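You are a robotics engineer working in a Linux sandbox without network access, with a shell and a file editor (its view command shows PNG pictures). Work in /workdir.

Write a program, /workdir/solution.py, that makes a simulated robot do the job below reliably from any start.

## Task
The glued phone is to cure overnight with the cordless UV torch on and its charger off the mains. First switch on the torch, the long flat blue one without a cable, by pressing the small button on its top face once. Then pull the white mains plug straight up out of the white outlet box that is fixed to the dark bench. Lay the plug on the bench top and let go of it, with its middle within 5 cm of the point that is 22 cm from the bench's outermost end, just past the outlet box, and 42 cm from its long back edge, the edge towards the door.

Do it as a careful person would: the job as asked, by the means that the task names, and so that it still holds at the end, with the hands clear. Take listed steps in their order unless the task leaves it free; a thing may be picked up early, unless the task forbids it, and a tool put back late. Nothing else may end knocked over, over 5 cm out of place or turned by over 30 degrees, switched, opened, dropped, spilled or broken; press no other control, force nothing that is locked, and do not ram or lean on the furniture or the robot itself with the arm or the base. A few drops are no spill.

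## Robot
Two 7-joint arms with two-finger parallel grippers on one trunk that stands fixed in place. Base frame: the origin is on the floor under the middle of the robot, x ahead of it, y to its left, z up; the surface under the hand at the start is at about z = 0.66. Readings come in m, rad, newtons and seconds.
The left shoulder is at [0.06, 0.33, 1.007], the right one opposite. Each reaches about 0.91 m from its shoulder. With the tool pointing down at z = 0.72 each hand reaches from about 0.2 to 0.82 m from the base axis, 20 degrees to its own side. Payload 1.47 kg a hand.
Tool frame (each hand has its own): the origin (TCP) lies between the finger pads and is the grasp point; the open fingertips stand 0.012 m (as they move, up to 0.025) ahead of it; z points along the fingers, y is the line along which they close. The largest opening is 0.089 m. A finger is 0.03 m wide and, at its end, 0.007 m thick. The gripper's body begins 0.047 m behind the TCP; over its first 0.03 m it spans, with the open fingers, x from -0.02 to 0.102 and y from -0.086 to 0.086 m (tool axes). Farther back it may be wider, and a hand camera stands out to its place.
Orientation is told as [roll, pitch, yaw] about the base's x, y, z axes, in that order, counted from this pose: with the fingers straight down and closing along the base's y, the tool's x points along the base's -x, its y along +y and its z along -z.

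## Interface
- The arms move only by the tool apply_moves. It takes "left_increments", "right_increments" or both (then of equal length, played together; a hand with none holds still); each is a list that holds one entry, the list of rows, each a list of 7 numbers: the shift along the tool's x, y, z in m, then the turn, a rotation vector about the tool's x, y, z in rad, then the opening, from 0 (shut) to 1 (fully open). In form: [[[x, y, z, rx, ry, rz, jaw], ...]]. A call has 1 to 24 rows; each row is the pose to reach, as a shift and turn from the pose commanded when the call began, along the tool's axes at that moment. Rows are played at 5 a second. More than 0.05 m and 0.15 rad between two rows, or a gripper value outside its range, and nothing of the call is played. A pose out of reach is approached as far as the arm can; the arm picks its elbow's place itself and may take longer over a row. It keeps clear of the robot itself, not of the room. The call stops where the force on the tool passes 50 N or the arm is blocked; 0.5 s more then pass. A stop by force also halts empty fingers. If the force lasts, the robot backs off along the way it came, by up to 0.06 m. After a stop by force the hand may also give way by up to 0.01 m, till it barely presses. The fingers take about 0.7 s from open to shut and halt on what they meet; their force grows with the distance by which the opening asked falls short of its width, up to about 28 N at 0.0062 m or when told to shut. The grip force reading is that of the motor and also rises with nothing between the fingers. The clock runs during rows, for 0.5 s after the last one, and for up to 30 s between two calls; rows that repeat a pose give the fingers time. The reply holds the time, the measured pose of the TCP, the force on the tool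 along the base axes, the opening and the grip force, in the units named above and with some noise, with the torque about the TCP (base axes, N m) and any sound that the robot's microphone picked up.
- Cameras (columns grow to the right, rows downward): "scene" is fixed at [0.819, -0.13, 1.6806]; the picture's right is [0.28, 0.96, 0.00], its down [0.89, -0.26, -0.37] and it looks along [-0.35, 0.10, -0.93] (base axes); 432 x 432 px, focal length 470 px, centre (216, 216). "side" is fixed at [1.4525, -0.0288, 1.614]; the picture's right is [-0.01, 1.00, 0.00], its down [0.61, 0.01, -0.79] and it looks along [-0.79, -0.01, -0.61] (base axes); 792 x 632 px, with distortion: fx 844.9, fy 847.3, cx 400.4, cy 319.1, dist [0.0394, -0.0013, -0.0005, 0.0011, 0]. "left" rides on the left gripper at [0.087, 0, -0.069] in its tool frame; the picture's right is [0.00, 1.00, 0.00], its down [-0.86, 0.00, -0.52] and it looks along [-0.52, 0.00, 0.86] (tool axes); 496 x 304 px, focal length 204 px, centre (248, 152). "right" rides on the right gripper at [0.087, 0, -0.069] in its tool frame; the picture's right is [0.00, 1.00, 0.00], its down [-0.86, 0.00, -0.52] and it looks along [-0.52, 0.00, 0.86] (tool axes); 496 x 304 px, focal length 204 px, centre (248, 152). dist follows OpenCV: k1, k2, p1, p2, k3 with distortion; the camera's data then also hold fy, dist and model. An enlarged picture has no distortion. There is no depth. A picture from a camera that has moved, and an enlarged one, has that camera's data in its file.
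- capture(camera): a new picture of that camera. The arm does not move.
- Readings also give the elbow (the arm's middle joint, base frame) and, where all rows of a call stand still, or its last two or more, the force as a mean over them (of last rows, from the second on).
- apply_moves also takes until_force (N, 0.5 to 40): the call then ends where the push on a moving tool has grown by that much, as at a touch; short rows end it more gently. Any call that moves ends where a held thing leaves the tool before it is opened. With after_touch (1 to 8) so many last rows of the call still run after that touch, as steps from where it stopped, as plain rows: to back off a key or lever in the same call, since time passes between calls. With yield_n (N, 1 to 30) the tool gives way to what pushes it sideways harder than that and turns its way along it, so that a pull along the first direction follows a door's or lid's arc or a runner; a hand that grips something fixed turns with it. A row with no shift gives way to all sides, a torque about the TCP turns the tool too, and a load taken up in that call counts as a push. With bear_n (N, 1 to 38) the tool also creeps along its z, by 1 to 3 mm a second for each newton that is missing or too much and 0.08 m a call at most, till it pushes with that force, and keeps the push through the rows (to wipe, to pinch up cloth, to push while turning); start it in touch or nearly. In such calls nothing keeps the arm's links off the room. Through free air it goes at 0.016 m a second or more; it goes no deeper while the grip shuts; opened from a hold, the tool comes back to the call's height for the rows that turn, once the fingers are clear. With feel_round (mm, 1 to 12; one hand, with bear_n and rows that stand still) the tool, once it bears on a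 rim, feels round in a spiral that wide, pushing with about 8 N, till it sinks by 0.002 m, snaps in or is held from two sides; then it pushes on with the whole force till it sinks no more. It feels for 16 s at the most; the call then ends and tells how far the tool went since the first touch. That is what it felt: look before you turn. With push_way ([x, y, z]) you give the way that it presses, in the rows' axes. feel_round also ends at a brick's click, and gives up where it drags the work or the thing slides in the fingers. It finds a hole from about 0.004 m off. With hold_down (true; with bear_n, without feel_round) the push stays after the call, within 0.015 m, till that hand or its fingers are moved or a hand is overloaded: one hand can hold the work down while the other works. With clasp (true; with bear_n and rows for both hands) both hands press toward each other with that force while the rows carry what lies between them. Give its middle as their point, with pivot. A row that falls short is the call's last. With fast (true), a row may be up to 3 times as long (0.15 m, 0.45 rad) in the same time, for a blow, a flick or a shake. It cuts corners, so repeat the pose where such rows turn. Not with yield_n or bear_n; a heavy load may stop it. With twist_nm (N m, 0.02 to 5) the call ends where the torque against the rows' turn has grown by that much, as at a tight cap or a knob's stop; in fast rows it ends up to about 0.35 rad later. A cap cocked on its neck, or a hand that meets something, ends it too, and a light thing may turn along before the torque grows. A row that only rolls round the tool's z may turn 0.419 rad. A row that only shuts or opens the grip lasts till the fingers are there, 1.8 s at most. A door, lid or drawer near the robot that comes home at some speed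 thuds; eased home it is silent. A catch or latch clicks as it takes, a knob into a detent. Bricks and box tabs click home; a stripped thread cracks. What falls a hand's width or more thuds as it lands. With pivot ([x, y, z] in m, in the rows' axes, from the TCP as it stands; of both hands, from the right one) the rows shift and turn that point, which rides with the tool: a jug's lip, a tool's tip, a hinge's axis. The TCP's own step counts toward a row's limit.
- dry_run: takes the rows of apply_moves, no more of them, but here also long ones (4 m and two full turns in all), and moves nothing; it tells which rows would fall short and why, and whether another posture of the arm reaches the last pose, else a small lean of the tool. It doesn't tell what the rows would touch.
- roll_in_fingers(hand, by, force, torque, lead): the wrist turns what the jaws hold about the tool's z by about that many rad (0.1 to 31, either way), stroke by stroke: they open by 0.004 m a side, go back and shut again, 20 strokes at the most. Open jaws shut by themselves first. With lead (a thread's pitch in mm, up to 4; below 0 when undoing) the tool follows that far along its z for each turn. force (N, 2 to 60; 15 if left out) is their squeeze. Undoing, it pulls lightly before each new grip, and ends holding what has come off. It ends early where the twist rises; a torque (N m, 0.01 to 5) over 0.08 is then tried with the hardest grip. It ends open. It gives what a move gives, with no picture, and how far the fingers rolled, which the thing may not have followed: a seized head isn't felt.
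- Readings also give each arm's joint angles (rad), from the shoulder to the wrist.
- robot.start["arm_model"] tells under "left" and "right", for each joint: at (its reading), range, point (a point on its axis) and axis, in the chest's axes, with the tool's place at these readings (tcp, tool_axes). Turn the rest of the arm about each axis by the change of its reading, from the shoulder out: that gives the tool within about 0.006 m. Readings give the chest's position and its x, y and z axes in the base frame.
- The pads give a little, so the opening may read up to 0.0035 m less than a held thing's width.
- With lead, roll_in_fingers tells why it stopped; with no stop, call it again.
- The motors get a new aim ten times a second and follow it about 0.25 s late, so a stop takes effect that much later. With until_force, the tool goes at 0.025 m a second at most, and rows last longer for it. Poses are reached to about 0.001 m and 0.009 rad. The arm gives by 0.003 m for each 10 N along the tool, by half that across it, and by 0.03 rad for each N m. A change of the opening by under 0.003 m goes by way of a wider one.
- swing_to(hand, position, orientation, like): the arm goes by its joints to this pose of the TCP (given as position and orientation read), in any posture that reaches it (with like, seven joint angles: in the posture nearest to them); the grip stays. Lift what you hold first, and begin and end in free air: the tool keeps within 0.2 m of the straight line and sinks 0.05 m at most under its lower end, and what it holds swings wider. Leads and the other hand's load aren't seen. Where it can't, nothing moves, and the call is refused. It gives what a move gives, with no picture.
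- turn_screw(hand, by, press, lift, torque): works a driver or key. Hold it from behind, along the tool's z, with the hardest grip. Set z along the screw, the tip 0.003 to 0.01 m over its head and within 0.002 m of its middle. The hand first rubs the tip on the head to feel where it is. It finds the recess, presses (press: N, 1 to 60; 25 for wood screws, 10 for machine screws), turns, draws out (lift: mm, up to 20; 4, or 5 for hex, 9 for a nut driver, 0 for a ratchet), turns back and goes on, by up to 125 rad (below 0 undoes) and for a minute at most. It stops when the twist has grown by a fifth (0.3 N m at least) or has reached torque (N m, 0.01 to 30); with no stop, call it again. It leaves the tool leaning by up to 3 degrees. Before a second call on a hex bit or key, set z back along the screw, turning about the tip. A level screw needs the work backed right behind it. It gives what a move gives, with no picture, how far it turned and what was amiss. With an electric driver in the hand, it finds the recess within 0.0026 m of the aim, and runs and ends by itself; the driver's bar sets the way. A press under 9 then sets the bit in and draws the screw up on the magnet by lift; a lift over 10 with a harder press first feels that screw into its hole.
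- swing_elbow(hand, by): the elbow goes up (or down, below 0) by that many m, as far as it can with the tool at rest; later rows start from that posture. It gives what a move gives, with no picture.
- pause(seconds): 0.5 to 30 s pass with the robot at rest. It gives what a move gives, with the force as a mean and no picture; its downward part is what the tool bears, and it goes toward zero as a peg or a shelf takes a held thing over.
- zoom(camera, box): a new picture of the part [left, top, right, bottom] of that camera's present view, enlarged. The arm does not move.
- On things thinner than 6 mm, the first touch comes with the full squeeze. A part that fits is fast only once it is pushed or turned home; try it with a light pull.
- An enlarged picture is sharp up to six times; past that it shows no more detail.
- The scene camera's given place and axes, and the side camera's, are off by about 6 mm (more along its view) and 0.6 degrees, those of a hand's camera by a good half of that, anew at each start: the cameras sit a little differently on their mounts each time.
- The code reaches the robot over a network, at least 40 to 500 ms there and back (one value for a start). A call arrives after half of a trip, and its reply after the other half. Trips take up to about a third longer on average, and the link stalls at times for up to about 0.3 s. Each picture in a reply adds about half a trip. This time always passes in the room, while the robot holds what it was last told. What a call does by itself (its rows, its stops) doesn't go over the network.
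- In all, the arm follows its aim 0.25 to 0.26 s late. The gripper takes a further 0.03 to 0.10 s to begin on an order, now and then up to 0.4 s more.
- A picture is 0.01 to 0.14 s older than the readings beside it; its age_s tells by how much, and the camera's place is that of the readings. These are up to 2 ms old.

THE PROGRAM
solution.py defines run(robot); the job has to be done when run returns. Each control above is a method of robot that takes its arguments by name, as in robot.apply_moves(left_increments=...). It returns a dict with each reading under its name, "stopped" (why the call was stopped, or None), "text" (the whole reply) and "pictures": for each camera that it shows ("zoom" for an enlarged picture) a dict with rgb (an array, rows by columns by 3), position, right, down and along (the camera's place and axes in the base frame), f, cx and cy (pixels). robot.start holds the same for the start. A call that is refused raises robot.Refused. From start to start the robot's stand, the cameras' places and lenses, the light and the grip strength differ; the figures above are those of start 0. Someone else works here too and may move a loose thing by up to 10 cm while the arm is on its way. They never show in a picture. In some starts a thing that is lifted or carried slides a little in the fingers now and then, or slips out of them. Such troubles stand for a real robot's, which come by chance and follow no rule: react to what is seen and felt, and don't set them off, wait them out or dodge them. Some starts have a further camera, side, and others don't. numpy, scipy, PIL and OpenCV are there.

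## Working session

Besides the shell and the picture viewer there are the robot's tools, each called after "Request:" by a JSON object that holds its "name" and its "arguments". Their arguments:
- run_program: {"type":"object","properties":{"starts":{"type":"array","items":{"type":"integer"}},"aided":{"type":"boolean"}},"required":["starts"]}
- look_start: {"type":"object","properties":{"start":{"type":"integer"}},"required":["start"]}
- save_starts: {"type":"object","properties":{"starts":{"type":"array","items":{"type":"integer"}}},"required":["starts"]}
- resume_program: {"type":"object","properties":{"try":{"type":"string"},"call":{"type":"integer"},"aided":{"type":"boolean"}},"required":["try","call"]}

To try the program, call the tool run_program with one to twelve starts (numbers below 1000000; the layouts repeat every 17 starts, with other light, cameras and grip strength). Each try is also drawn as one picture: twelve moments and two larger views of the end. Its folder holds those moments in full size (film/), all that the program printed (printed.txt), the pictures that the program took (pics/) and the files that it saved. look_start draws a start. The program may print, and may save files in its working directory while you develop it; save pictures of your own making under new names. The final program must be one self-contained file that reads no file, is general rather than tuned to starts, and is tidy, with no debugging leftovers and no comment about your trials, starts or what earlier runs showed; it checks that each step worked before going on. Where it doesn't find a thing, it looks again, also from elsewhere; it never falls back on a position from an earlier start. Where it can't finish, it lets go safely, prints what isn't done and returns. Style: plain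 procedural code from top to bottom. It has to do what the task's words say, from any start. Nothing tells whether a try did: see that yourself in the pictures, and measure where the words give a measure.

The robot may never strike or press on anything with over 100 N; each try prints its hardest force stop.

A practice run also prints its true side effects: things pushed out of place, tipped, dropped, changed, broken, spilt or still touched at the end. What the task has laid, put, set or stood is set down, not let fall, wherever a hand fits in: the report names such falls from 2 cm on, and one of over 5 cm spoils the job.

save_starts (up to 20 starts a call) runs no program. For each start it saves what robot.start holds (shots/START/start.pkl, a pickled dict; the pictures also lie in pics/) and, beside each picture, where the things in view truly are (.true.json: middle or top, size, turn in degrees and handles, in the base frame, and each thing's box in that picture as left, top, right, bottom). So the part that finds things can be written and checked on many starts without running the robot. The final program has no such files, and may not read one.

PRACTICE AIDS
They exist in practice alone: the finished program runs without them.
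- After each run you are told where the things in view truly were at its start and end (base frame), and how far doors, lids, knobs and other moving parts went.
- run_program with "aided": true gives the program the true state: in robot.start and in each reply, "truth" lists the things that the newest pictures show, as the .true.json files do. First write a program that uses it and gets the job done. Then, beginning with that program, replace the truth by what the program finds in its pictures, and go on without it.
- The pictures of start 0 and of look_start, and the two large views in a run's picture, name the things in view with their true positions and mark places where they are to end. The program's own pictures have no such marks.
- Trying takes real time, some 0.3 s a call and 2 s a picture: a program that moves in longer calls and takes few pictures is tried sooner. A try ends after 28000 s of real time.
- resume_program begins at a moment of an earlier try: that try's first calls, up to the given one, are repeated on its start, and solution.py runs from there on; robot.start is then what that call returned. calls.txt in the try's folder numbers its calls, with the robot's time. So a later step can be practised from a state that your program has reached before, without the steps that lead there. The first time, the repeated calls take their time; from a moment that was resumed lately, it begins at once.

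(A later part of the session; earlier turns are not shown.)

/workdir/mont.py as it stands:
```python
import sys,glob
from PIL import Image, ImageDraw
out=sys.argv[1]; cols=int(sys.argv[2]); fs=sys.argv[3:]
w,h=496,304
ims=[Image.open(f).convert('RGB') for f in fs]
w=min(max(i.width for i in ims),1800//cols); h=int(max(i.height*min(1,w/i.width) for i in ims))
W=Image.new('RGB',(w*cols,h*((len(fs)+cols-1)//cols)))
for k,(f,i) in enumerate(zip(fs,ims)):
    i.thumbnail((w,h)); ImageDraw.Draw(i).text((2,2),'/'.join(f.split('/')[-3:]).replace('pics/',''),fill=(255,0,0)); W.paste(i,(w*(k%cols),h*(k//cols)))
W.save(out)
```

```bash
cd /workdir; ls; diff v10.py solution.py && echo same; cat solution.py
```

```text
collect.py
edit1.py
edit2.py
edit3.py
edit4.py
edit5.py
harness.py
harness2.py
head.py
head2.py
mont.py
off.py
pics
probe.py
rep.py
runs
see.py
shots
solution.py
start0
t1.py
t10.py
t11.py
t12.py
t13.py
t14.py
t15.py
t16.py
t17.py
t18.py
t19.py
t2.py
t20.py
t3.py
t4.py
t5.py
t6.py
t7.py
t8.py
t9.py
tab.py
util.py
v1.py
v10.py
v2.py
v3.py
v4.py
v5.py
v6.py
v7.py
v8.py
v9.py
same
"""Switches on the UV torch, then pulls the charger's mains plug and stands it on the bench."""
import re

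import cv2
import numpy as np
from scipy import ndimage
from scipy.spatial.transform import Rotation

UP = np.array([0.0, 0.0, 1.0])
DOWN = np.diag([-1.0, 1.0, -1.0])  # the tool's axes with the fingers straight down
OPEN, AROUND_PLUG, SHUT = 1.0, 0.7, 0.0
FROM_END, FROM_BACK = 0.22, 0.42  # where the task wants the plug
PLUG_LENGTH, PLUG_WIDTH, PLUG_BODY, PLUG_PINS = 0.04, 0.036, 0.024, 0.019  # the last two are heights
CAMERA_PLACE, CAMERA_TILT = np.array([0.087, 0.0, -0.069]), 0.54  # of a hand's camera, in the tool's frame
LOOK_HEIGHT = 1.06  # a little above the shoulders

NOW = {}  # the newest readings
AIM = {}  # for each hand: the position, axes and opening last commanded
HEARD = []  # every sound that the microphone has picked up


class NotDone(Exception):
    """A step cannot be finished."""


# ---------------------------------------------------------------- moving

def heading(angle):
    return np.array([np.cos(angle), np.sin(angle), 0.0])


def apart(first, second):
    return np.linalg.norm((first - second)[:2])


def about_up(angle):
    return Rotation.from_rotvec(angle * UP).as_matrix()


def tool_axes(yaw=0.0, pitch=0.0):
    return Rotation.from_euler("yz", [pitch, yaw]).as_matrix() @ DOWN


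def yaw_of(axes):
    return np.arctan2(-axes[0, 1], axes[1, 1])


def measured(hand):
    return np.array(NOW[hand + "_position"]), Rotation.from_euler("xyz", NOW[hand + "_orientation"]).as_matrix() @ DOWN


def play(robot, hand, poses, **options):
    """Plays up to 24 poses (position, axes, opening) and tells whether the hand came through."""
    origin, frame, _ = AIM[hand]
    rows = [[*(frame.T @ (position - origin)).tolist(), *Rotation.from_matrix(frame.T @ axes).as_rotvec().tolist(), float(opening)]
            for position, axes, opening in poses]
    NOW.update(robot.apply_moves(**{hand + "_increments": [rows]}, **options))
    HEARD.extend(re.findall(r"\w+", " ".join(re.findall(r"heard:(.*)", NOW["text"]))))
    through = not NOW["stopped"] and "out of reach" not in NOW["text"]
    AIM[hand] = poses[-1] if through else (*measured(hand), poses[-1][2])
    return through


def wrist_turn(robot, hand, turn):
    """Of the ways round to the same yaw, the one that keeps the wrist within its range."""
    model = robot.start["arm_model"][hand]
    sense = -np.sign(np.dot(model["axis"][6], np.array(model["tool_axes"])[:, 2]))
    return min(turn + 2 * np.pi * np.arange(-2, 3), key=lambda way: abs(NOW[hand + "_joint angles"][6] + sense * way))


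def move(robot, hand, position, axes=None, opening=None, step=0.03, **options):
    """Goes in a straight line, step metres a row, and tells whether the hand came through."""
    origin, frame, before = AIM[hand]
    axes = frame if axes is None else axes
    turn = yaw_of(axes) - yaw_of(frame)
    turn = wrist_turn(robot, hand, turn) if np.cos(turn) < 0.95 else np.arcsin(np.sin(turn))
    lean = Rotation.from_matrix(about_up(-turn) @ axes @ frame.T).as_rotvec()
    count = int(np.ceil(max(np.linalg.norm(position - origin) / step, (abs(turn) + np.linalg.norm(lean)) / min(0.12, 6 * step), 1)))
    poses = [(origin + share * (position - origin), about_up(share * turn) @ Rotation.from_rotvec(share * lean).as_matrix() @ frame,
              before if opening is None else opening) for share in np.arange(1, count + 1) / count]
    return all(play(robot, hand, poses[first:first + 24], **options) for first in range(0, count, 24))


def shift(robot, hand, by, step=0.01, **options):
    return move(robot, hand, AIM[hand][0] + by, step=step, **options)


def steady_force(robot, hand, by=0.0):
    """The mean force on the tool at rest, after a small shift if one is given."""
    position, axes, opening = AIM[hand]
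    play(robot, hand, [(position + by, axes, opening)] * 5)
    return np.array(NOW.get(hand + "_mean force", NOW[hand + "_force"]))


def set_fingers(robot, hand, opening, rows):
    position, axes, _ = AIM[hand]
    openings = np.linspace(NOW[hand + "_grip_width"] / 0.089, opening, rows + 1)[1:].clip(0, 1)
    play(robot, hand, [(position, axes, value) for value in [*openings, opening, opening]])


def lower_to_touch(robot, hand, depth):
    """Lowers the hand slowly, by depth at most, and tells whether it has come to rest on something."""
    floor = AIM[hand][0][2] - depth
    while AIM[hand][0][2] > floor + 0.001:
        height = AIM[hand][0][2]
        shift(robot, hand, (floor - height) * UP, step=0.0012, until_force=2.5)
        if "left the tool" in NOW["text"]:
            return False
        if height - AIM[hand][0][2] < 0.002:
            return bool(NOW["stopped"])
    return False


# ---------------------------------------------------------------- seeing

def project(picture, points):
    offset = np.asarray(points) - picture["position"]
    depth = np.maximum(offset @ picture["along"], 1e-3)
    return (picture["cx"] + picture["f"] * (offset @ picture["right"]) / depth,
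            picture["cy"] + picture["f"] * (offset @ picture["down"]) / depth)


def sample(picture, image, points):
    """What an image of the picture's size holds at a grid of points in the room."""
    u, v = project(picture, points)
    return cv2.remap(image, np.clip(u - 0.5, -9, 9999).astype("f4"), np.clip(v - 0.5, -9, 9999).astype("f4"), cv2.INTER_LINEAR)


def take_picture(robot, hand, middle=None):
    """A picture from a hand's camera, enlarged about middle if that is given; "clear" marks what the fingers don't hide."""
    picture = robot.capture(camera=hand)["pictures"][hand]
    if middle is not None:
        rows, columns = picture["rgb"].shape[:2]
        half = np.clip(0.09 * picture["f"] / np.linalg.norm(middle - picture["position"]), 26, rows / 2)
        u, v = np.clip(project(picture, middle), half, [columns - half, rows - half])
        picture = robot.zoom(camera=hand, box=[int(u - half), int(v - half), int(u + half), int(v + half)])["pictures"]["zoom"]
    position, axes = measured(hand)
    inner = NOW[hand + "_grip_width"] / 2 - 0.003
    tip = 0.028 - 0.014 * (NOW[hand + "_grip_width"] / 0.089) ** 2
    clear = np.ones(picture["rgb"].shape[:2], "f4")
    for side in (-1, 1):
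        corners = [(x, side * y, z) for x in (-0.018, 0.018)
                   for y, z in ((inner, tip), (inner + 0.013, tip), (inner, -0.047), (inner + 0.05, -0.047))]
        cv2.fillConvexPoly(clear, cv2.convexHull(np.transpose(project(picture, position + corners @ axes.T)).astype("i4")), 0)
    return {**picture, "clear": clear}


def top_view(picture, middle, reach, cell):
    """The picture laid on the level plane through middle: rows run along x, columns along y."""
    steps = np.arange(-reach, reach, cell)
    points = middle + np.stack(np.meshgrid(steps, steps, [0.0], indexing="ij"), -1)[:, :, 0]
    return {"middle": middle, "points": points, "cell": cell, "rgb": sample(picture, picture["rgb"].astype("f4") / 255, points),
            "seen": sample(picture, picture["clear"], points) > 0.99}


def common_height(first, second, points, heights):
    """The height at which what the first picture shows at these points agrees best with the second picture."""
    rays = points[np.linspace(0, len(points) - 1, 20000).astype(int)].reshape(100, 200, 3) - first["position"]
    details = []
    for picture in (first, second):
        grey = picture["rgb"].astype("f4").mean(2)
        details.append(np.dstack([ndimage.gaussian_filter(grey, 1) - ndimage.gaussian_filter(grey, 5), picture["clear"]]))
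    a = sample(first, details[0], first["position"] + rays)
    scores = []
    for height in heights:
        b = sample(second, details[1], first["position"] + rays * (height - first["position"][2]) / rays[..., 2:])
        both = a[..., 1] * b[..., 1] > 0.99
        p, q = a[both, 0], b[both, 0]
        scores.append(p @ q / np.sqrt((p @ p) * (q @ q) + 1e-9) * (both.mean() > 0.2))
    return heights[np.argmax(scores)]


def disc(view, diameter):
    size = 2 * int(diameter / view["cell"] / 2) + 1
    return cv2.getStructuringElement(cv2.MORPH_ELLIPSE, (size, size))


def patches(view, mask, thinnest):
    """The connected parts of a mask that are nowhere thinner than thinnest, each with its bounding rectangle."""
    labels, count = ndimage.label(cv2.morphologyEx(mask.astype("u1"), cv2.MORPH_OPEN, disc(view, thinnest)))
    found = []
    for label in range(1, count + 1):
        points = view["points"][labels == label]
        (x, y), (a, b), angle = cv2.minAreaRect(points[:, :2].astype("f4") * 1000)
        a, b = a / 1000 + view["cell"], b / 1000 + view["cell"]
        found.append({"mask": labels == label, "points": points, "middle": np.array([x / 1000, y / 1000, points[0, 2]]),
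                      "length": max(a, b), "width": min(a, b), "angle": np.radians(angle + 90 * (b > a)),
                      "fill": len(points) * view["cell"] ** 2 / (a * b)})
    return found


def find_torch(view):
    """The long blue patch; its angle points from its wide end to its narrow end."""
    hue, saturation, value = cv2.split(cv2.cvtColor(cv2.GaussianBlur(view["rgb"], (0, 0), 1), cv2.COLOR_RGB2HSV))
    found = []
    for least in range(194, 216, 3):
        blue = (hue > least) & (hue < least + 30) & (saturation > 0.33) & (value > 0.3) & view["seen"]
        found += [part for part in patches(view, ndimage.binary_fill_holes(blue), 0.01)
                  if 0.1 < part["length"] < 0.17 and 0.03 < part["width"] < 0.06 and part["fill"] > 0.6]
    if not found:
        return None
    torch = max(found, key=lambda part: np.median(hue[part["mask"]]) + 20 * part["fill"])
    spread = torch["points"] - torch["points"].mean(0)
    axis = np.linalg.eigh(spread.T @ spread)[1][:, 2]
    axis *= np.sign(((spread @ axis) ** 3).sum())
    return {**torch, "angle": np.arctan2(axis[1], axis[0])}


def find_button(view):
    """The grey window in the torch's button, with the torch's angle and the side of the torch that it is on."""
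    torch = find_torch(view)
    if torch is None:
        return None
    blueness = cv2.GaussianBlur(view["rgb"][..., 2] - view["rgb"][..., 0], (0, 0), 0.0006 / view["cell"])
    blueness /= np.median(blueness[torch["mask"]])
    depth = sum(0.05 * (ndimage.binary_fill_holes(blueness > level) & (blueness <= level)) for level in np.arange(0.1, 0.9, 0.05))
    depth *= cv2.dilate(torch["mask"].astype("u1"), disc(view, 0.006))
    labels, _ = ndimage.label(depth > 0.4 * depth.max())
    window = view["points"][labels == labels.flat[depth.argmax()]]
    if depth.max() < 0.3 or not 0.003 < np.ptp(window, axis=0).max() < 0.016:
        return None
    side = np.sign((window.mean(0) - torch["points"].mean(0)) @ heading(torch["angle"] + np.pi / 2))
    return {**torch, "middle": window.mean(0), "side": side}


def darkness(view):
    """Marks what is as dark as the bench."""
    value = cv2.GaussianBlur(view["rgb"].max(2), (0, 0), 1)
    return view["seen"] & (value < 1.6 * np.percentile(value[view["seen"]], 10))


def dark_around(view, part, distance):
    """How much of a ring at that distance around a patch is as dark as the bench."""
    ring = abs(ndimage.distance_transform_edt(~part["mask"]) * view["cell"] - distance) < 0.4 * distance
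    return darkness(view)[ring].mean()


def find_box(view):
    """The large white square that stands on the dark bench."""
    pale = cv2.GaussianBlur(view["rgb"].min(2), (0, 0), 1)
    found = []
    for share in (0.5, 0.6, 0.7):
        white = ndimage.binary_fill_holes(view["seen"] & (pale > share * np.percentile(pale[view["seen"]], 99.5)))
        found += [part for part in patches(view, white, 0.045)
                  if 0.075 < part["width"] < 0.14 and part["length"] < 1.35 * part["width"] and part["fill"] > 0.8
                  and dark_around(view, part, 0.02) > 0.45]
    return max(found, key=lambda part: len(part["points"]), default=None)


def nearest_side(thing, angle):
    """Of the four sides of a rectangular thing, the angle of the one that faces most nearly along angle."""
    return max(thing["angle"] + np.arange(4) * np.pi / 2, key=lambda side: np.cos(side - angle))


def find_outlet(view):
    """The box with the charger's cord, the longest pale line on the bench; its angle is the side that the cord crosses."""
    box = find_box(view)
    if box is None:
        return None
    dark = darkness(view)
    away = ndimage.distance_transform_edt(~box["mask"]) * view["cell"]
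    lines = (cv2.morphologyEx(dark.astype("u1"), cv2.MORPH_CLOSE, disc(view, 0.02)) > 0) & ~dark & view["seen"] & (away > 0.008)
    labels, _ = ndimage.label(lines, np.ones((3, 3)))
    cord = max(np.unique(labels[lines & (away < 0.025)]), key=lambda label: away[labels == label].max(), default=None)
    if cord is None or away[labels == cord].max() < 0.07:
        return None
    root = view["points"][(labels == cord) & (away < 0.025)].mean(0) - box["middle"]
    return {**box, "angle": nearest_side(box, np.arctan2(root[1], root[0]))}


def plugs_on_box(view, cord):
    """The cream blocks on the box in the view's middle, each with the angle of its side that is nearest to cord."""
    box = find_box(view)
    if box is None or apart(box["middle"], view["middle"]) > 0.04:
        return []
    rgb = cv2.GaussianBlur(view["rgb"], (0, 0), 0.001 / view["cell"])
    tint = 1 - 2 * rgb[..., 2] / (rgb[..., 0] + rgb[..., 1] + 1e-6)
    face = cv2.erode(box["mask"].astype("u1"), disc(view, 0.008)) > 0
    white = np.percentile(tint[face], 25)
    cream = cv2.erode(np.where(face, tint, white), disc(view, 0.024)).max()
    parts = [part for part in patches(view, face & (tint > 0.4 * white + 0.6 * cream), 0.02)
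             if cream > white + 0.025 and 0.028 < part["width"] and part["length"] < 0.065]
    socket = rgb[strips(view, box["middle"], 0, (-0.02, 0.02), (0, 0.02))].max(1)
    if not parts and socket.min() > 0.42 * np.median(socket):
        parts = [box]  # glare can bleach the plug, but it still hides the socket's holes
    found = []
    for part in parts:
        seated = apart(part["middle"], box["middle"]) < 0.008
        found.append({**part, "angle": nearest_side(box if seated else part, cord), "grasp": part["middle"], "seated": seated})
    return found


def strips(view, middle, angle, along, across):
    """Marks the cells whose offset from middle along that angle, and distance to either side, lie within these limits."""
    offset = view["points"] - middle
    ahead, aside = offset @ heading(angle), abs(offset @ heading(angle + np.pi / 2))
    return (along[0] < ahead) & (ahead < along[1]) & (across[0] <= aside) & (aside < across[1])
< truncated lines 352-368 >
...0.3, 0.45, 0.6, 0.75):
        white = view["seen"] & (pale > low + share * (high - low))
        for part in patches(view, white, 0.018):
            red, _, blue = view["rgb"][part["mask"]].mean(0)
            if not (0.022 < part["width"] and 0.033 < part["length"] < 0.06 and part["fill"] > 0.75 and red > 0.85 * blue
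                    and apart(part["middle"], view["middle"]) < 0.125 and dark_around(view, part, 0.014) > 0.45):
                continue
            stubs = {side: white[strips(view, part["middle"], side, (0.023, 0.031), (0, 0.004))].mean()
                     - white[strips(view, part["middle"], side, (0.023, 0.031), (0.009, 0.015))].mean()
                     for side in part["angle"] + np.arange(4) * np.pi / 2}
            angle = max(stubs, key=lambda side: stubs[side] + 0.5 * np.cos(side - cord))
            if stubs[angle] > 0.15:
                found.append({**part, "angle": angle, "grasp": free_grasp(view, part["middle"], angle), "seated": False})
    return found


def find_edge(view, box, outward):
    """The outermost straight edge of the dark bench that faces roughly outward: its outward normal and its points."""
    labels, _ = ndimage.label(cv2.morphologyEx(darkness(view).astype("u1"), cv2.MORPH_OPEN, disc(view, 0.01)))
    around = np.unique(labels[(labels > 0) & (np.linalg.norm((view["points"] - box)[..., :2], axis=2) < 0.1)])
    if not around.any():
        return None
    bench = labels == max(around, key=lambda label: np.sum(labels == label))
    hull = cv2.fillConvexPoly(np.zeros(bench.shape, "u1"), cv2.convexHull(cv2.findNonZero(bench.astype("u1"))), 1)
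    rim = view["points"][bench & ~ndimage.binary_erosion(bench) & ~ndimage.binary_erosion(hull, iterations=3)
                         & ndimage.binary_erosion(view["seen"], iterations=3)]
    edge = rim[:0]
    for angle in outward + np.arange(-0.6, 0.6, 0.005):
        distances = (rim - box) @ heading(angle)
        counts, borders = np.histogram(distances, np.arange(0.04, 1.0, 0.006))
        if counts.max() > len(edge):
            edge = rim[abs(distances - borders[counts.argmax()] - 0.003) <= 0.003]
    if len(edge) * view["cell"] < 0.12:
        return None
    spread = (edge - edge.mean(0))[:, :2]
    normal = np.append(np.linalg.eigh(spread.T @ spread)[1][:, 0], 0)
    return {"normal": normal * np.sign(normal @ heading(outward)), "points": edge}


def stereo_pair(robot, hand, position, axes, baseline):
    """Two pictures from above; the hand ends at position, where it takes the first of them."""
    pictures = []
    for spot in (position + baseline, position):
        move(robot, hand, spot, axes, OPEN)
        pictures.insert(0, take_picture(robot, hand))
    return pictures


def sightings(robot, hand, find, pitch):
    """Looks for a thing from one place after another on this hand's side; yields it at the height of its top."""
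    own_side = np.array([0.0, 1.0 if hand == "left" else -1.0, 0.0])
    for ahead, aside in ((0.5, 0.16), (0.57, 0.24), (0.4, 0.1), (0.4, 0.32), (0.57, 0.06)):
        shift(robot, hand, (LOOK_HEIGHT - AIM[hand][0][2]) * UP, step=0.03)
        spot = np.array([ahead, 0.0, LOOK_HEIGHT]) + aside * own_side
        first, second = stereo_pair(robot, hand, spot, tool_axes(0, pitch), 0.1 * own_side)
        view = top_view(first, spot + [0.15, 0, -0.3], 0.4, 0.004)
        level = common_height(first, second, view["points"][view["seen"]], np.arange(0.55, 0.95, 0.003))
        middle = np.array([ahead + 0.15, spot[1], level])
        thing = find(top_view(first, middle, 0.4, 0.002))
        if thing is not None:
            middle[2] = common_height(first, second, thing["points"], level + np.arange(-0.03, 0.08, 0.001))
            thing = find(top_view(first, middle, 0.4, 0.002))
        if thing is not None:
            yield thing


# ---------------------------------------------------------------- the torch

def locate_button(robot, torch):
    """Two looks side by side give the height. The camera's error turns with the hand, so a turned look takes it out."""
    looks = []
    for turn, aside in ((np.pi / 2, -0.03), (np.pi / 2, 0.03), (0.0, 0.0)):
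        axes = tool_axes(torch["angle"] + turn)
        move(robot, "left", torch["middle"] + axes @ [-0.01, aside, -0.12], axes, OPEN)
        picture = take_picture(robot, "left", torch["middle"])
        button = find_button(top_view(picture, torch["middle"], 0.11, 0.0005))
        if button is None:
            return None
        looks.append((picture["position"], button["middle"] - picture["position"], np.exp(1j * yaw_of(measured("left")[1]))))
    (origin, ray, turned), (beside, other_ray, _), (last, last_ray, straight) = looks
    share, other_share = np.linalg.lstsq(np.transpose([ray, -other_ray]), beside - origin, rcond=None)[0]
    first = (origin + share * ray + beside + other_share * other_ray) / 2
    second = last + last_ray * (first[2] - last[2]) / last_ray[2]
    if abs(turned - straight) < 1 or np.linalg.norm(first - second) > 0.025 or abs(first[2] - torch["middle"][2]) > 0.035:
        return None
    error = straight * complex(*(first - second)[:2]) / (turned - straight)
    return {**button, "middle": second - [error.real, error.imag, 0]}


def still_in_place(robot, torch):
    """Whether the torch is still where it was seen, as far as the fingers leave it in view."""
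    picture = take_picture(robot, "left")
    points = torch["points"][None, ::5]
    red, _, blue = sample(picture, picture["rgb"].astype("f4"), points)[sample(picture, picture["clear"], points) > 0.99].T
    return len(red) > 0 and np.mean(blue > 1.4 * red) > 0.7


def push_home(robot, floor):
    """Feels down for the button's spring, goes through the click in one stroke and ends at the button's stop."""
    unloaded, push = [steady_force(robot, "left")[2]], 0.0
    while push < (3 if "click" in HEARD else 6) and AIM["left"][0][2] > floor and not NOW["stopped"]:
        on_spring = 0.5 < push < 2 and "click" not in HEARD
        force = steady_force(robot, "left", -(0.0017 if on_spring else 0.0005) * UP)[2]
        push = force - np.mean(unloaded[-8:])
        if push < 0.5:
            unloaded.append(force)


def press_button(robot, button):
    """Presses once with a corner of the shut fingertips, so that they stay clear of the phone."""
    axes = tool_axes(button["angle"], 0.09)
    corner = axes @ [-0.012, 0.007 * button["side"], 0.025]
    touching = button["middle"] + about_up(button["angle"]) @ [0.003, 0.0035 * button["side"], 0] - corner
    move(robot, "left", touching + 0.06 * UP, axes, SHUT, step=0.015)
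    set_fingers(robot, "left", SHUT, 3)
    if move(robot, "left", touching + 0.025 * UP, step=0.004, until_force=4) and still_in_place(robot, button):
        push_home(robot, touching[2] - 0.025)
    shift(robot, "left", 0.02 * UP, step=0.003)
    shift(robot, "left", 0.08 * UP, step=0.02)


def switch_on_torch(robot):
    """Gives the button's place once it has clicked; a press without a click is tried again after a new look."""
    for torch in sightings(robot, "left", find_torch, 0.0):
        button = locate_button(robot, torch)
        if button is not None:
            press_button(robot, button)
            if "click" in HEARD:
                return button["middle"]
            print("The button has not clicked; looking for it again.")
    raise NotDone("the torch's button was not found or did not click")


# ---------------------------------------------------------------- the plug

def find_target(robot, box, inside):
    """The point on the bench top that the task names, measured from the bench's end and back edges."""
    back = nearest_side(box, 0.0)  # the long edge on the far side, where the door is
    end = max((back - np.pi / 2, back + np.pi / 2), key=lambda angle: heading(angle) @ (box["middle"] - inside))
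    for behind, above, pitch in ((0.07, 0.27, -0.3), (0.12, 0.24, -0.45), (0.17, 0.3, -0.35)):
        spot = box["middle"] - behind * heading(back) + above * UP
        pictures = stereo_pair(robot, "right", spot, tool_axes(back, pitch), -0.1 * heading(end))
        middle = box["middle"] + 0.15 * heading(back) - 0.03 * UP
        edge = find_edge(top_view(pictures[0], middle, 0.4, 0.002), box["middle"], end)
        if edge is None:
            continue
        band = np.concatenate([edge["points"] + offset * edge["normal"] for offset in np.arange(-0.01, 0.011, 0.002)])
        middle[2] = common_height(*pictures, band, middle[2] + np.arange(-0.05, 0.03, 0.001))
        targets = []
        for picture in pictures:
            edges = [find_edge(top_view(picture, middle, 0.4, 0.002), box["middle"], outward) for outward in (end, back)]
            if all(edges) and abs(edges[0]["normal"] @ edges[1]["normal"]) < 0.06:
                offsets = [edge["points"].mean(0) @ edge["normal"] - inward for edge, inward in zip(edges, (FROM_END, FROM_BACK))]
                targets.append(np.linalg.solve([edges[0]["normal"], edges[1]["normal"], UP], [*offsets, middle[2]]))
        if len(targets) == 2 and np.linalg.norm(targets[0] - targets[1]) < 0.015:
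            return np.mean(targets, axis=0)
    return None


def survey_corner(robot, inside):
    """Gives the outlet box and the target; inside is a point that lies farther from the bench's end than the box."""
    for box in sightings(robot, "right", find_outlet, -0.3):
        target = find_target(robot, box, inside)
        if target is not None:
            return box, target
    raise NotDone("the outlet box or the bench's edges were not found")


def locate_plug(robot, box, target, likely, cord):
    """Looks straight down for the plug, where it is likely to be and then round about, until it is seen right below."""
    on_box, on_bench = box["middle"] + PLUG_BODY * UP, target[2] + PLUG_BODY + PLUG_PINS
    axes = tool_axes(box["angle"], CAMERA_TILT)
    spots = [likely] + [likely + 0.06 * heading(angle) for angle in np.arange(4) * np.pi / 2]
    for look in range(7):
        spot = np.append(spots[min(look, len(spots) - 1)][:2], on_box[2])
        move(robot, "right", spot + 0.21 * UP - axes @ CAMERA_PLACE, axes, OPEN)
        picture = take_picture(robot, "right")
        found = (plugs_on_box(top_view(picture, on_box, 0.11, 0.001), cord)
                 + plugs_on_bench(top_view(picture, np.append(spot[:2], on_bench), 0.16, 0.001), cord))
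        plug = min(found, default=None, key=lambda part: apart(part["middle"], spot)
                   + 2 * abs(part["length"] - PLUG_LENGTH) + 2 * abs(part["width"] - PLUG_WIDTH))
        if plug is not None and apart(plug["middle"], spot) < 0.035:
            return plug
        if plug is not None:
            spots.insert(look + 1, plug["middle"])
    raise NotDone("the plug was not found")


def holds_plug():
    return 0.018 < NOW["right_grip_width"] < 0.05


def pull_plug(robot, plug):
    """Grips the plug by its sides, with the camera away from the cord, and pulls it straight up until it is free."""
    lean = 0.0 if plug["seated"] else 0.3  # a loose plug may lie where only a leaning hand reaches
    move(robot, "right", plug["grasp"] + 0.045 * UP, tool_axes(plug["angle"], lean), AROUND_PLUG, step=0.008)
    if not lower_to_touch(robot, "right", 0.085):
        return False
    shift(robot, "right", 0.0045 * UP, step=0.002)  # the fingertips come forward as they shut
    set_fingers(robot, "right", SHUT, 8)
    if not holds_plug():
        return False
    across = AIM["right"][1][:, 1]
    for _ in range(3):
        push = steady_force(robot, "right") @ across
        if abs(push) < 2:
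            break
        shift(robot, "right", 0.00015 * push * across)
    for lift in (PLUG_PINS + 0.009, 0.006, 0.006):
        shift(robot, "right", lift * UP, step=0.002)
        if steady_force(robot, "right")[2] > -4:
            return holds_plug()
    return False


def carry_plug(robot, spot, axes):
    """Carries the plug at its present height to above spot; lifts it a little where it catches."""
    for _ in range(4):
        if not holds_plug() or move(robot, "right", np.append(spot[:2], AIM["right"][0][2]), axes, step=0.005, until_force=6):
            return
        steady_force(robot, "right")
        shift(robot, "right", 0.008 * UP, step=0.002)


def place_plug(robot, spot, axes, beyond):
    """Brings the plug to just above the bench. Drawn past its place and eased back, the springy cord no longer pushes it."""
    carry_plug(robot, spot, axes)
    if holds_plug() and lower_to_touch(robot, "right", 0.12):
        shift(robot, "right", 0.009 * UP, step=0.002)
        carry_plug(robot, spot + beyond, axes)
        carry_plug(robot, spot, axes)


def let_go(robot):
    """Sets down what the right hand holds, opens it slowly and takes it up and clear."""
    if holds_plug():
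        lower_to_touch(robot, "right", 0.12)
    if holds_plug():
        set_fingers(robot, "right", AROUND_PLUG, 10)
    shift(robot, "right", 0.06 * UP)
    set_fingers(robot, "right", OPEN, 1)


def move_plug(robot, box, target):
    """Brings the plug from the outlet to the target, and picks it up again until it is seen lying there."""
    way = (target - box["middle"]) * [1, 1, 0] / apart(target, box["middle"])
    trailing = box["angle"] + 1.2 * np.sign(np.cross(way, heading(box["angle"]))[2])  # a slack cord doesn't tip the plug
    plug = locate_plug(robot, box, target, box["middle"], box["angle"])
    for _ in range(5):
        if pull_plug(robot, plug):
            turn = about_up(trailing - plug["angle"])
            place_plug(robot, target + turn @ (plug["grasp"] - plug["middle"]), turn @ AIM["right"][1], 0.035 * way)
        if not holds_plug():
            print("The fingers have lost the plug; looking for it.")
        let_go(robot)
        plug = locate_plug(robot, box, target, AIM["right"][0], yaw_of(AIM["right"][1]))
        miss = apart(plug["middle"], target)
        if miss < 0.026:
            return
        print(f"The plug is {100 * miss:.1f} cm from its place.")
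    raise NotDone("the plug did not get there in five attempts")


def run(robot):
    NOW.update(robot.start)
    for hand in ("left", "right"):
        AIM[hand] = (*measured(hand), OPEN)
    undone = "the torch is not on, and the plug is still in the outlet"
    try:
        button = switch_on_torch(robot)
        undone = "the torch is on, but the plug is still in the outlet"
        move(robot, "left", np.array([0.35, 0.3, LOOK_HEIGHT]), tool_axes(), OPEN)
        box, target = survey_corner(robot, button)
        undone = "the torch is on, but the plug was not seen lying at its place on the bench"
        move_plug(robot, box, target)
        print("Done: the torch is on, and the plug lies at its place on the bench.")
    except (NotDone, robot.Refused) as reason:
        print(f"Not done: {undone} ({reason}).")
        shift(robot, "left", 0.05 * UP)
        let_go(robot)
```

```bash
cd /workdir; cat off.py; cat t18.py; ls runs/045_start4101 runs/045_start4101/pics; cat runs/045_start4101/printed.txt
```

```text
import importlib,glob,json,numpy as np,cv2
from util import loadpic,sheet,log
import solution as S
from solution import *
M=np.array([[0,1,0],[-0.857,0,-0.515],[-0.515,0,0.857]]); CAMP=np.array([0.087,0,-0.069])
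class Fake:
    def __init__(s,c): s.c=c
    def capture(s,camera): return {'pictures':{camera:s.c}}
def pic(c,w=0.089,base=None):
    if isinstance(c,str): c=loadpic(c)
    c={k:(np.array(v) if isinstance(v,list) else v) for k,v in c.items()}
    b=c if base is None else base
    R=np.array([b['right'],b['down'],b['along']]).T@M
    R=Rotation.from_matrix(R).as_matrix()
    NOW.update({'left_position':b['position']-R@CAMP,'left_orientation':Rotation.from_matrix(R@DOWN).as_euler('xyz'),'left_grip_width':w})
    return take_picture(Fake(c),'left')
def u8(v): 
    im=(v['rgb']*255).astype('u1'); im[~v['seen']]//=2; return im
def outline(im,m,col=(255,0,0)):
    cs,_=cv2.findContours(m.astype('u1'),cv2.RETR_LIST,cv2.CHAIN_APPROX_NONE); cv2.drawContours(im,cs,-1,col,1); return im
def T(tr,n): return [t for t in tr if t['name']==n][0]
from off import *
import sys,io,contextlib
for s in (105,201,202,203,207,208):
    fs=sorted(glob.glob(f'runs/023_start{s}/pics/*right.png'))[5:]
    last=None
    for f in fs:
        p=pic(f)
        if last is not None and np.linalg.norm(last-p['position'])<0.001: continue
        last=p['position']; spot=np.append(last[:2],0.82)
        b=io.StringIO()
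        with contextlib.redirect_stdout(b):
            found=plugs_on_box(top_view(p,np.array({105:[.742,-.2,.82],207:[.742,-.2,.82],201:[.695,-.25,.81],208:[.695,-.25,.82]}.get(s,[.69,-.2,.82])),0.11,0.001),3.9)+plugs_on_bench(top_view(p,spot-[0,0,0.02],0.16,0.001),3.9)
        plug = min(found, default=None, key=lambda part: apart(part["middle"], spot)+ 2 * abs(part["length"] - PLUG_LENGTH) + 2 * abs(part["width"] - PLUG_WIDTH))
        far=[q['middle'][:2].round(2).tolist() for q in found if apart(q['middle'],plug['middle'])>0.015]
        print(s,b.getvalue(),plug and (plug['middle'].round(3).tolist(),round(np.degrees(plug['angle'])),(1000*(plug['grasp']-plug['middle']))[:2].round().tolist(),round(plug['length'],3),round(plug['fill'],2)),far or '')
runs/045_start4101:
calls.txt
film
film.png
pics
printed.txt
solution.py

runs/045_start4101/pics:
000_left.json
000_left.png
000_right.json
000_right.png
000_scene.json
000_scene.png
000_side.json
000_side.png
003_left.json
003_left.png
005_left.json
005_left.png
008_left.json
008_left.png
009_zoom.json
009_zoom.png
011_left.json
011_left.png
012_zoom.json
012_zoom.png
015_left.json
015_left.png
016_zoom.json
016_zoom.png
021_left.json
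021_left.png
095_right.json
095_right.png
098_right.json
098_right.png
100_right.json
100_right.png
102_right.json
102_right.png
106_right.json
106_right.png
142_right.json
142_right.png
144_right.json
144_right.png
146_right.json
146_right.png
148_right.json
148_right.png
150_right.json
150_right.png
152_right.json
152_right.png
155_right.json
155_right.png
168_right.json
168_right.png
170_right.json
170_right.png
172_right.json
172_right.png
174_right.json
174_right.png
176_right.json
176_right.png
178_right.json
178_right.png
180_right.json
180_right.png
The plug is 13.5 cm from its place.
The fingers have lost the plug; looking for it.
Not done: the torch is on, but the plug was not seen lying at its place on the bench (the plug was not found).
```

```bash
cd /workdir; sed -n 345,385p solution.py; python mont.py /tmp/m.png 3 runs/045_start4101/pics/{106,142,144,146,148,150,152,155,168}_right.png; cat util.py
```

```text
            edge = rim[abs(distances - borders[counts.argmax()] - 0.003) <= 0.003]
    if len(edge) * view["cell"] < 0.12:
        return None
    spread = (edge - edge.mean(0))[:, :2]
    normal = np.append(np.linalg.eigh(spread.T @ spread)[1][:, 0], 0)
    return {"normal": normal * np.sign(normal @ heading(outward)), "points": edge}


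def stereo_pair(robot, hand, position, axes, baseline):
    """Two pictures from above; the hand ends at position, where it takes the first of them."""
    pictures = []
    for spot in (position + baseline, position):
        move(robot, hand, spot, axes, OPEN)
        pictures.insert(0, take_picture(robot, hand))
    return pictures


def sightings(robot, hand, find, pitch):
    """Looks for a thing from one place after another on this hand's side; yields it at the height of its top."""
    own_side = np.array([0.0, 1.0 if hand == "left" else -1.0, 0.0])
    for ahead, aside in ((0.5, 0.16), (0.57, 0.24), (0.4, 0.1), (0.4, 0.32), (0.57, 0.06)):
        shift(robot, hand, (LOOK_HEIGHT - AIM[hand][0][2]) * UP, step=0.03)
        spot = np.array([ahead, 0.0, LOOK_HEIGHT]) + aside * own_side
        first, second = stereo_pair(robot, hand, spot, tool_axes(0, pitch), 0.1 * own_side)
        view = top_view(first, spot + [0.15, 0, -0.3], 0.4, 0.004)
        level = common_height(first, second, view["points"][view["seen"]], np.arange(0.55, 0.95, 0.003))
        middle = np.array([ahead + 0.15, spot[1], level])
        thing = find(top_view(first, middle, 0.4, 0.002))
        if thing is not None:
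            middle[2] = common_height(first, second, thing["points"], level + np.arange(-0.03, 0.08, 0.001))
            thing = find(top_view(first, middle, 0.4, 0.002))
        if thing is not None:
            yield thing


# ---------------------------------------------------------------- the torch

def locate_button(robot, torch):
    """Two looks side by side give the height. The camera's error turns with the hand, so a turned look takes it out."""
    looks = []
    for turn, aside in ((np.pi / 2, -0.03), (np.pi / 2, 0.03), (0.0, 0.0)):
import numpy as np, cv2, pickle, json
from PIL import Image
def load(s): return pickle.load(open(f'/workdir/shots/{s}/start.pkl','rb'))
def loadpic(path):
    c=json.load(open(path.replace('.png','.json')))
    c['rgb']=np.array(Image.open(path).convert('RGB'))
    return c
def project(c,P):
    d=np.asarray(P,float)-np.asarray(c['position'])
    z=d@np.asarray(c['along']); x=d@np.asarray(c['right'])/z; y=d@np.asarray(c['down'])/z
    if c.get('dist') is not None:
        k1,k2,p1,p2,k3=c['dist']; r=x*x+y*y; g=1+k1*r+k2*r*r+k3*r**3
        x,y=x*g+2*p1*x*y+p2*(r+2*x*x), y*g+p1*(r+2*y*y)+2*p2*x*y
    u=c['f']*x+c['cx']; v=c.get('fy',c['f'])*y+c['cy']
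    u=np.where(z>0,u,-1e4)
    return u,v
def ortho(c,x0,x1,y0,y1,z,res):
    xs=np.arange(x0,x1,res); ys=np.arange(y0,y1,res)
    X,Y=np.meshgrid(xs,ys,indexing='ij')
    u,v=project(c,np.stack([X,Y,np.full_like(X,z)],-1))
    return cv2.remap(c['rgb'],(u-.5).astype('f4'),(v-.5).astype('f4'),cv2.INTER_LINEAR)
def grid(im,x0,x1,y0,y1,res,step=0.1):
    im=im.copy()
    for x in np.arange(np.ceil(x0/step)*step,x1,step):
        r=int(round((x-x0)/res)); cv2.line(im,(0,r),(im.shape[1],r),(255,255,0),1); cv2.putText(im,f'{x:.2f}',(2,r-2),0,.4,(255,0,0),1)
    for y in np.arange(np.ceil(y0/step)*step,y1,step):
        r=int(round((y-y0)/res)); cv2.line(im,(r,0),(r,im.shape[0]),(255,255,0),1); cv2.putText(im,f'{y:.2f}',(r+2,12),0,.4,(255,0,0),1)
    return im
def ray(c,u,v):
    d=np.asarray(c['along'])+(u-c['cx'])/c['f']*np.asarray(c['right'])+(v-c['cy'])/c.get('fy',c['f'])*np.asarray(c['down'])
    return d/np.linalg.norm(d)
def hit(c,u,v,z):
    d=ray(c,u,v); p=np.asarray(c['position']); return p+d*(z-p[2])/d[2]
def log(run): return {t:(c,tr,r) for t,c,tr,r in pickle.load(open(f'/workdir/runs/{run}/log.pkl','rb'))}
def sheet(ims,cols,out='/workdir/pics/o.png',labels=None):
    ims=[np.dstack([i]*3) if i.ndim==2 else i for i in ims]
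    h=max(i.shape[0] for i in ims); w=max(i.shape[1] for i in ims)
    W=np.zeros((h*((len(ims)+cols-1)//cols),w*cols,3),'u1')
    for k,i in enumerate(ims):
        y,x=h*(k//cols),w*(k%cols); W[y:y+i.shape[0],x:x+i.shape[1]]=i
        if labels: cv2.putText(W,str(labels[k]),(x+3,y+14),0,.5,(255,0,0),1)
    Image.fromarray(W).save(out)
```

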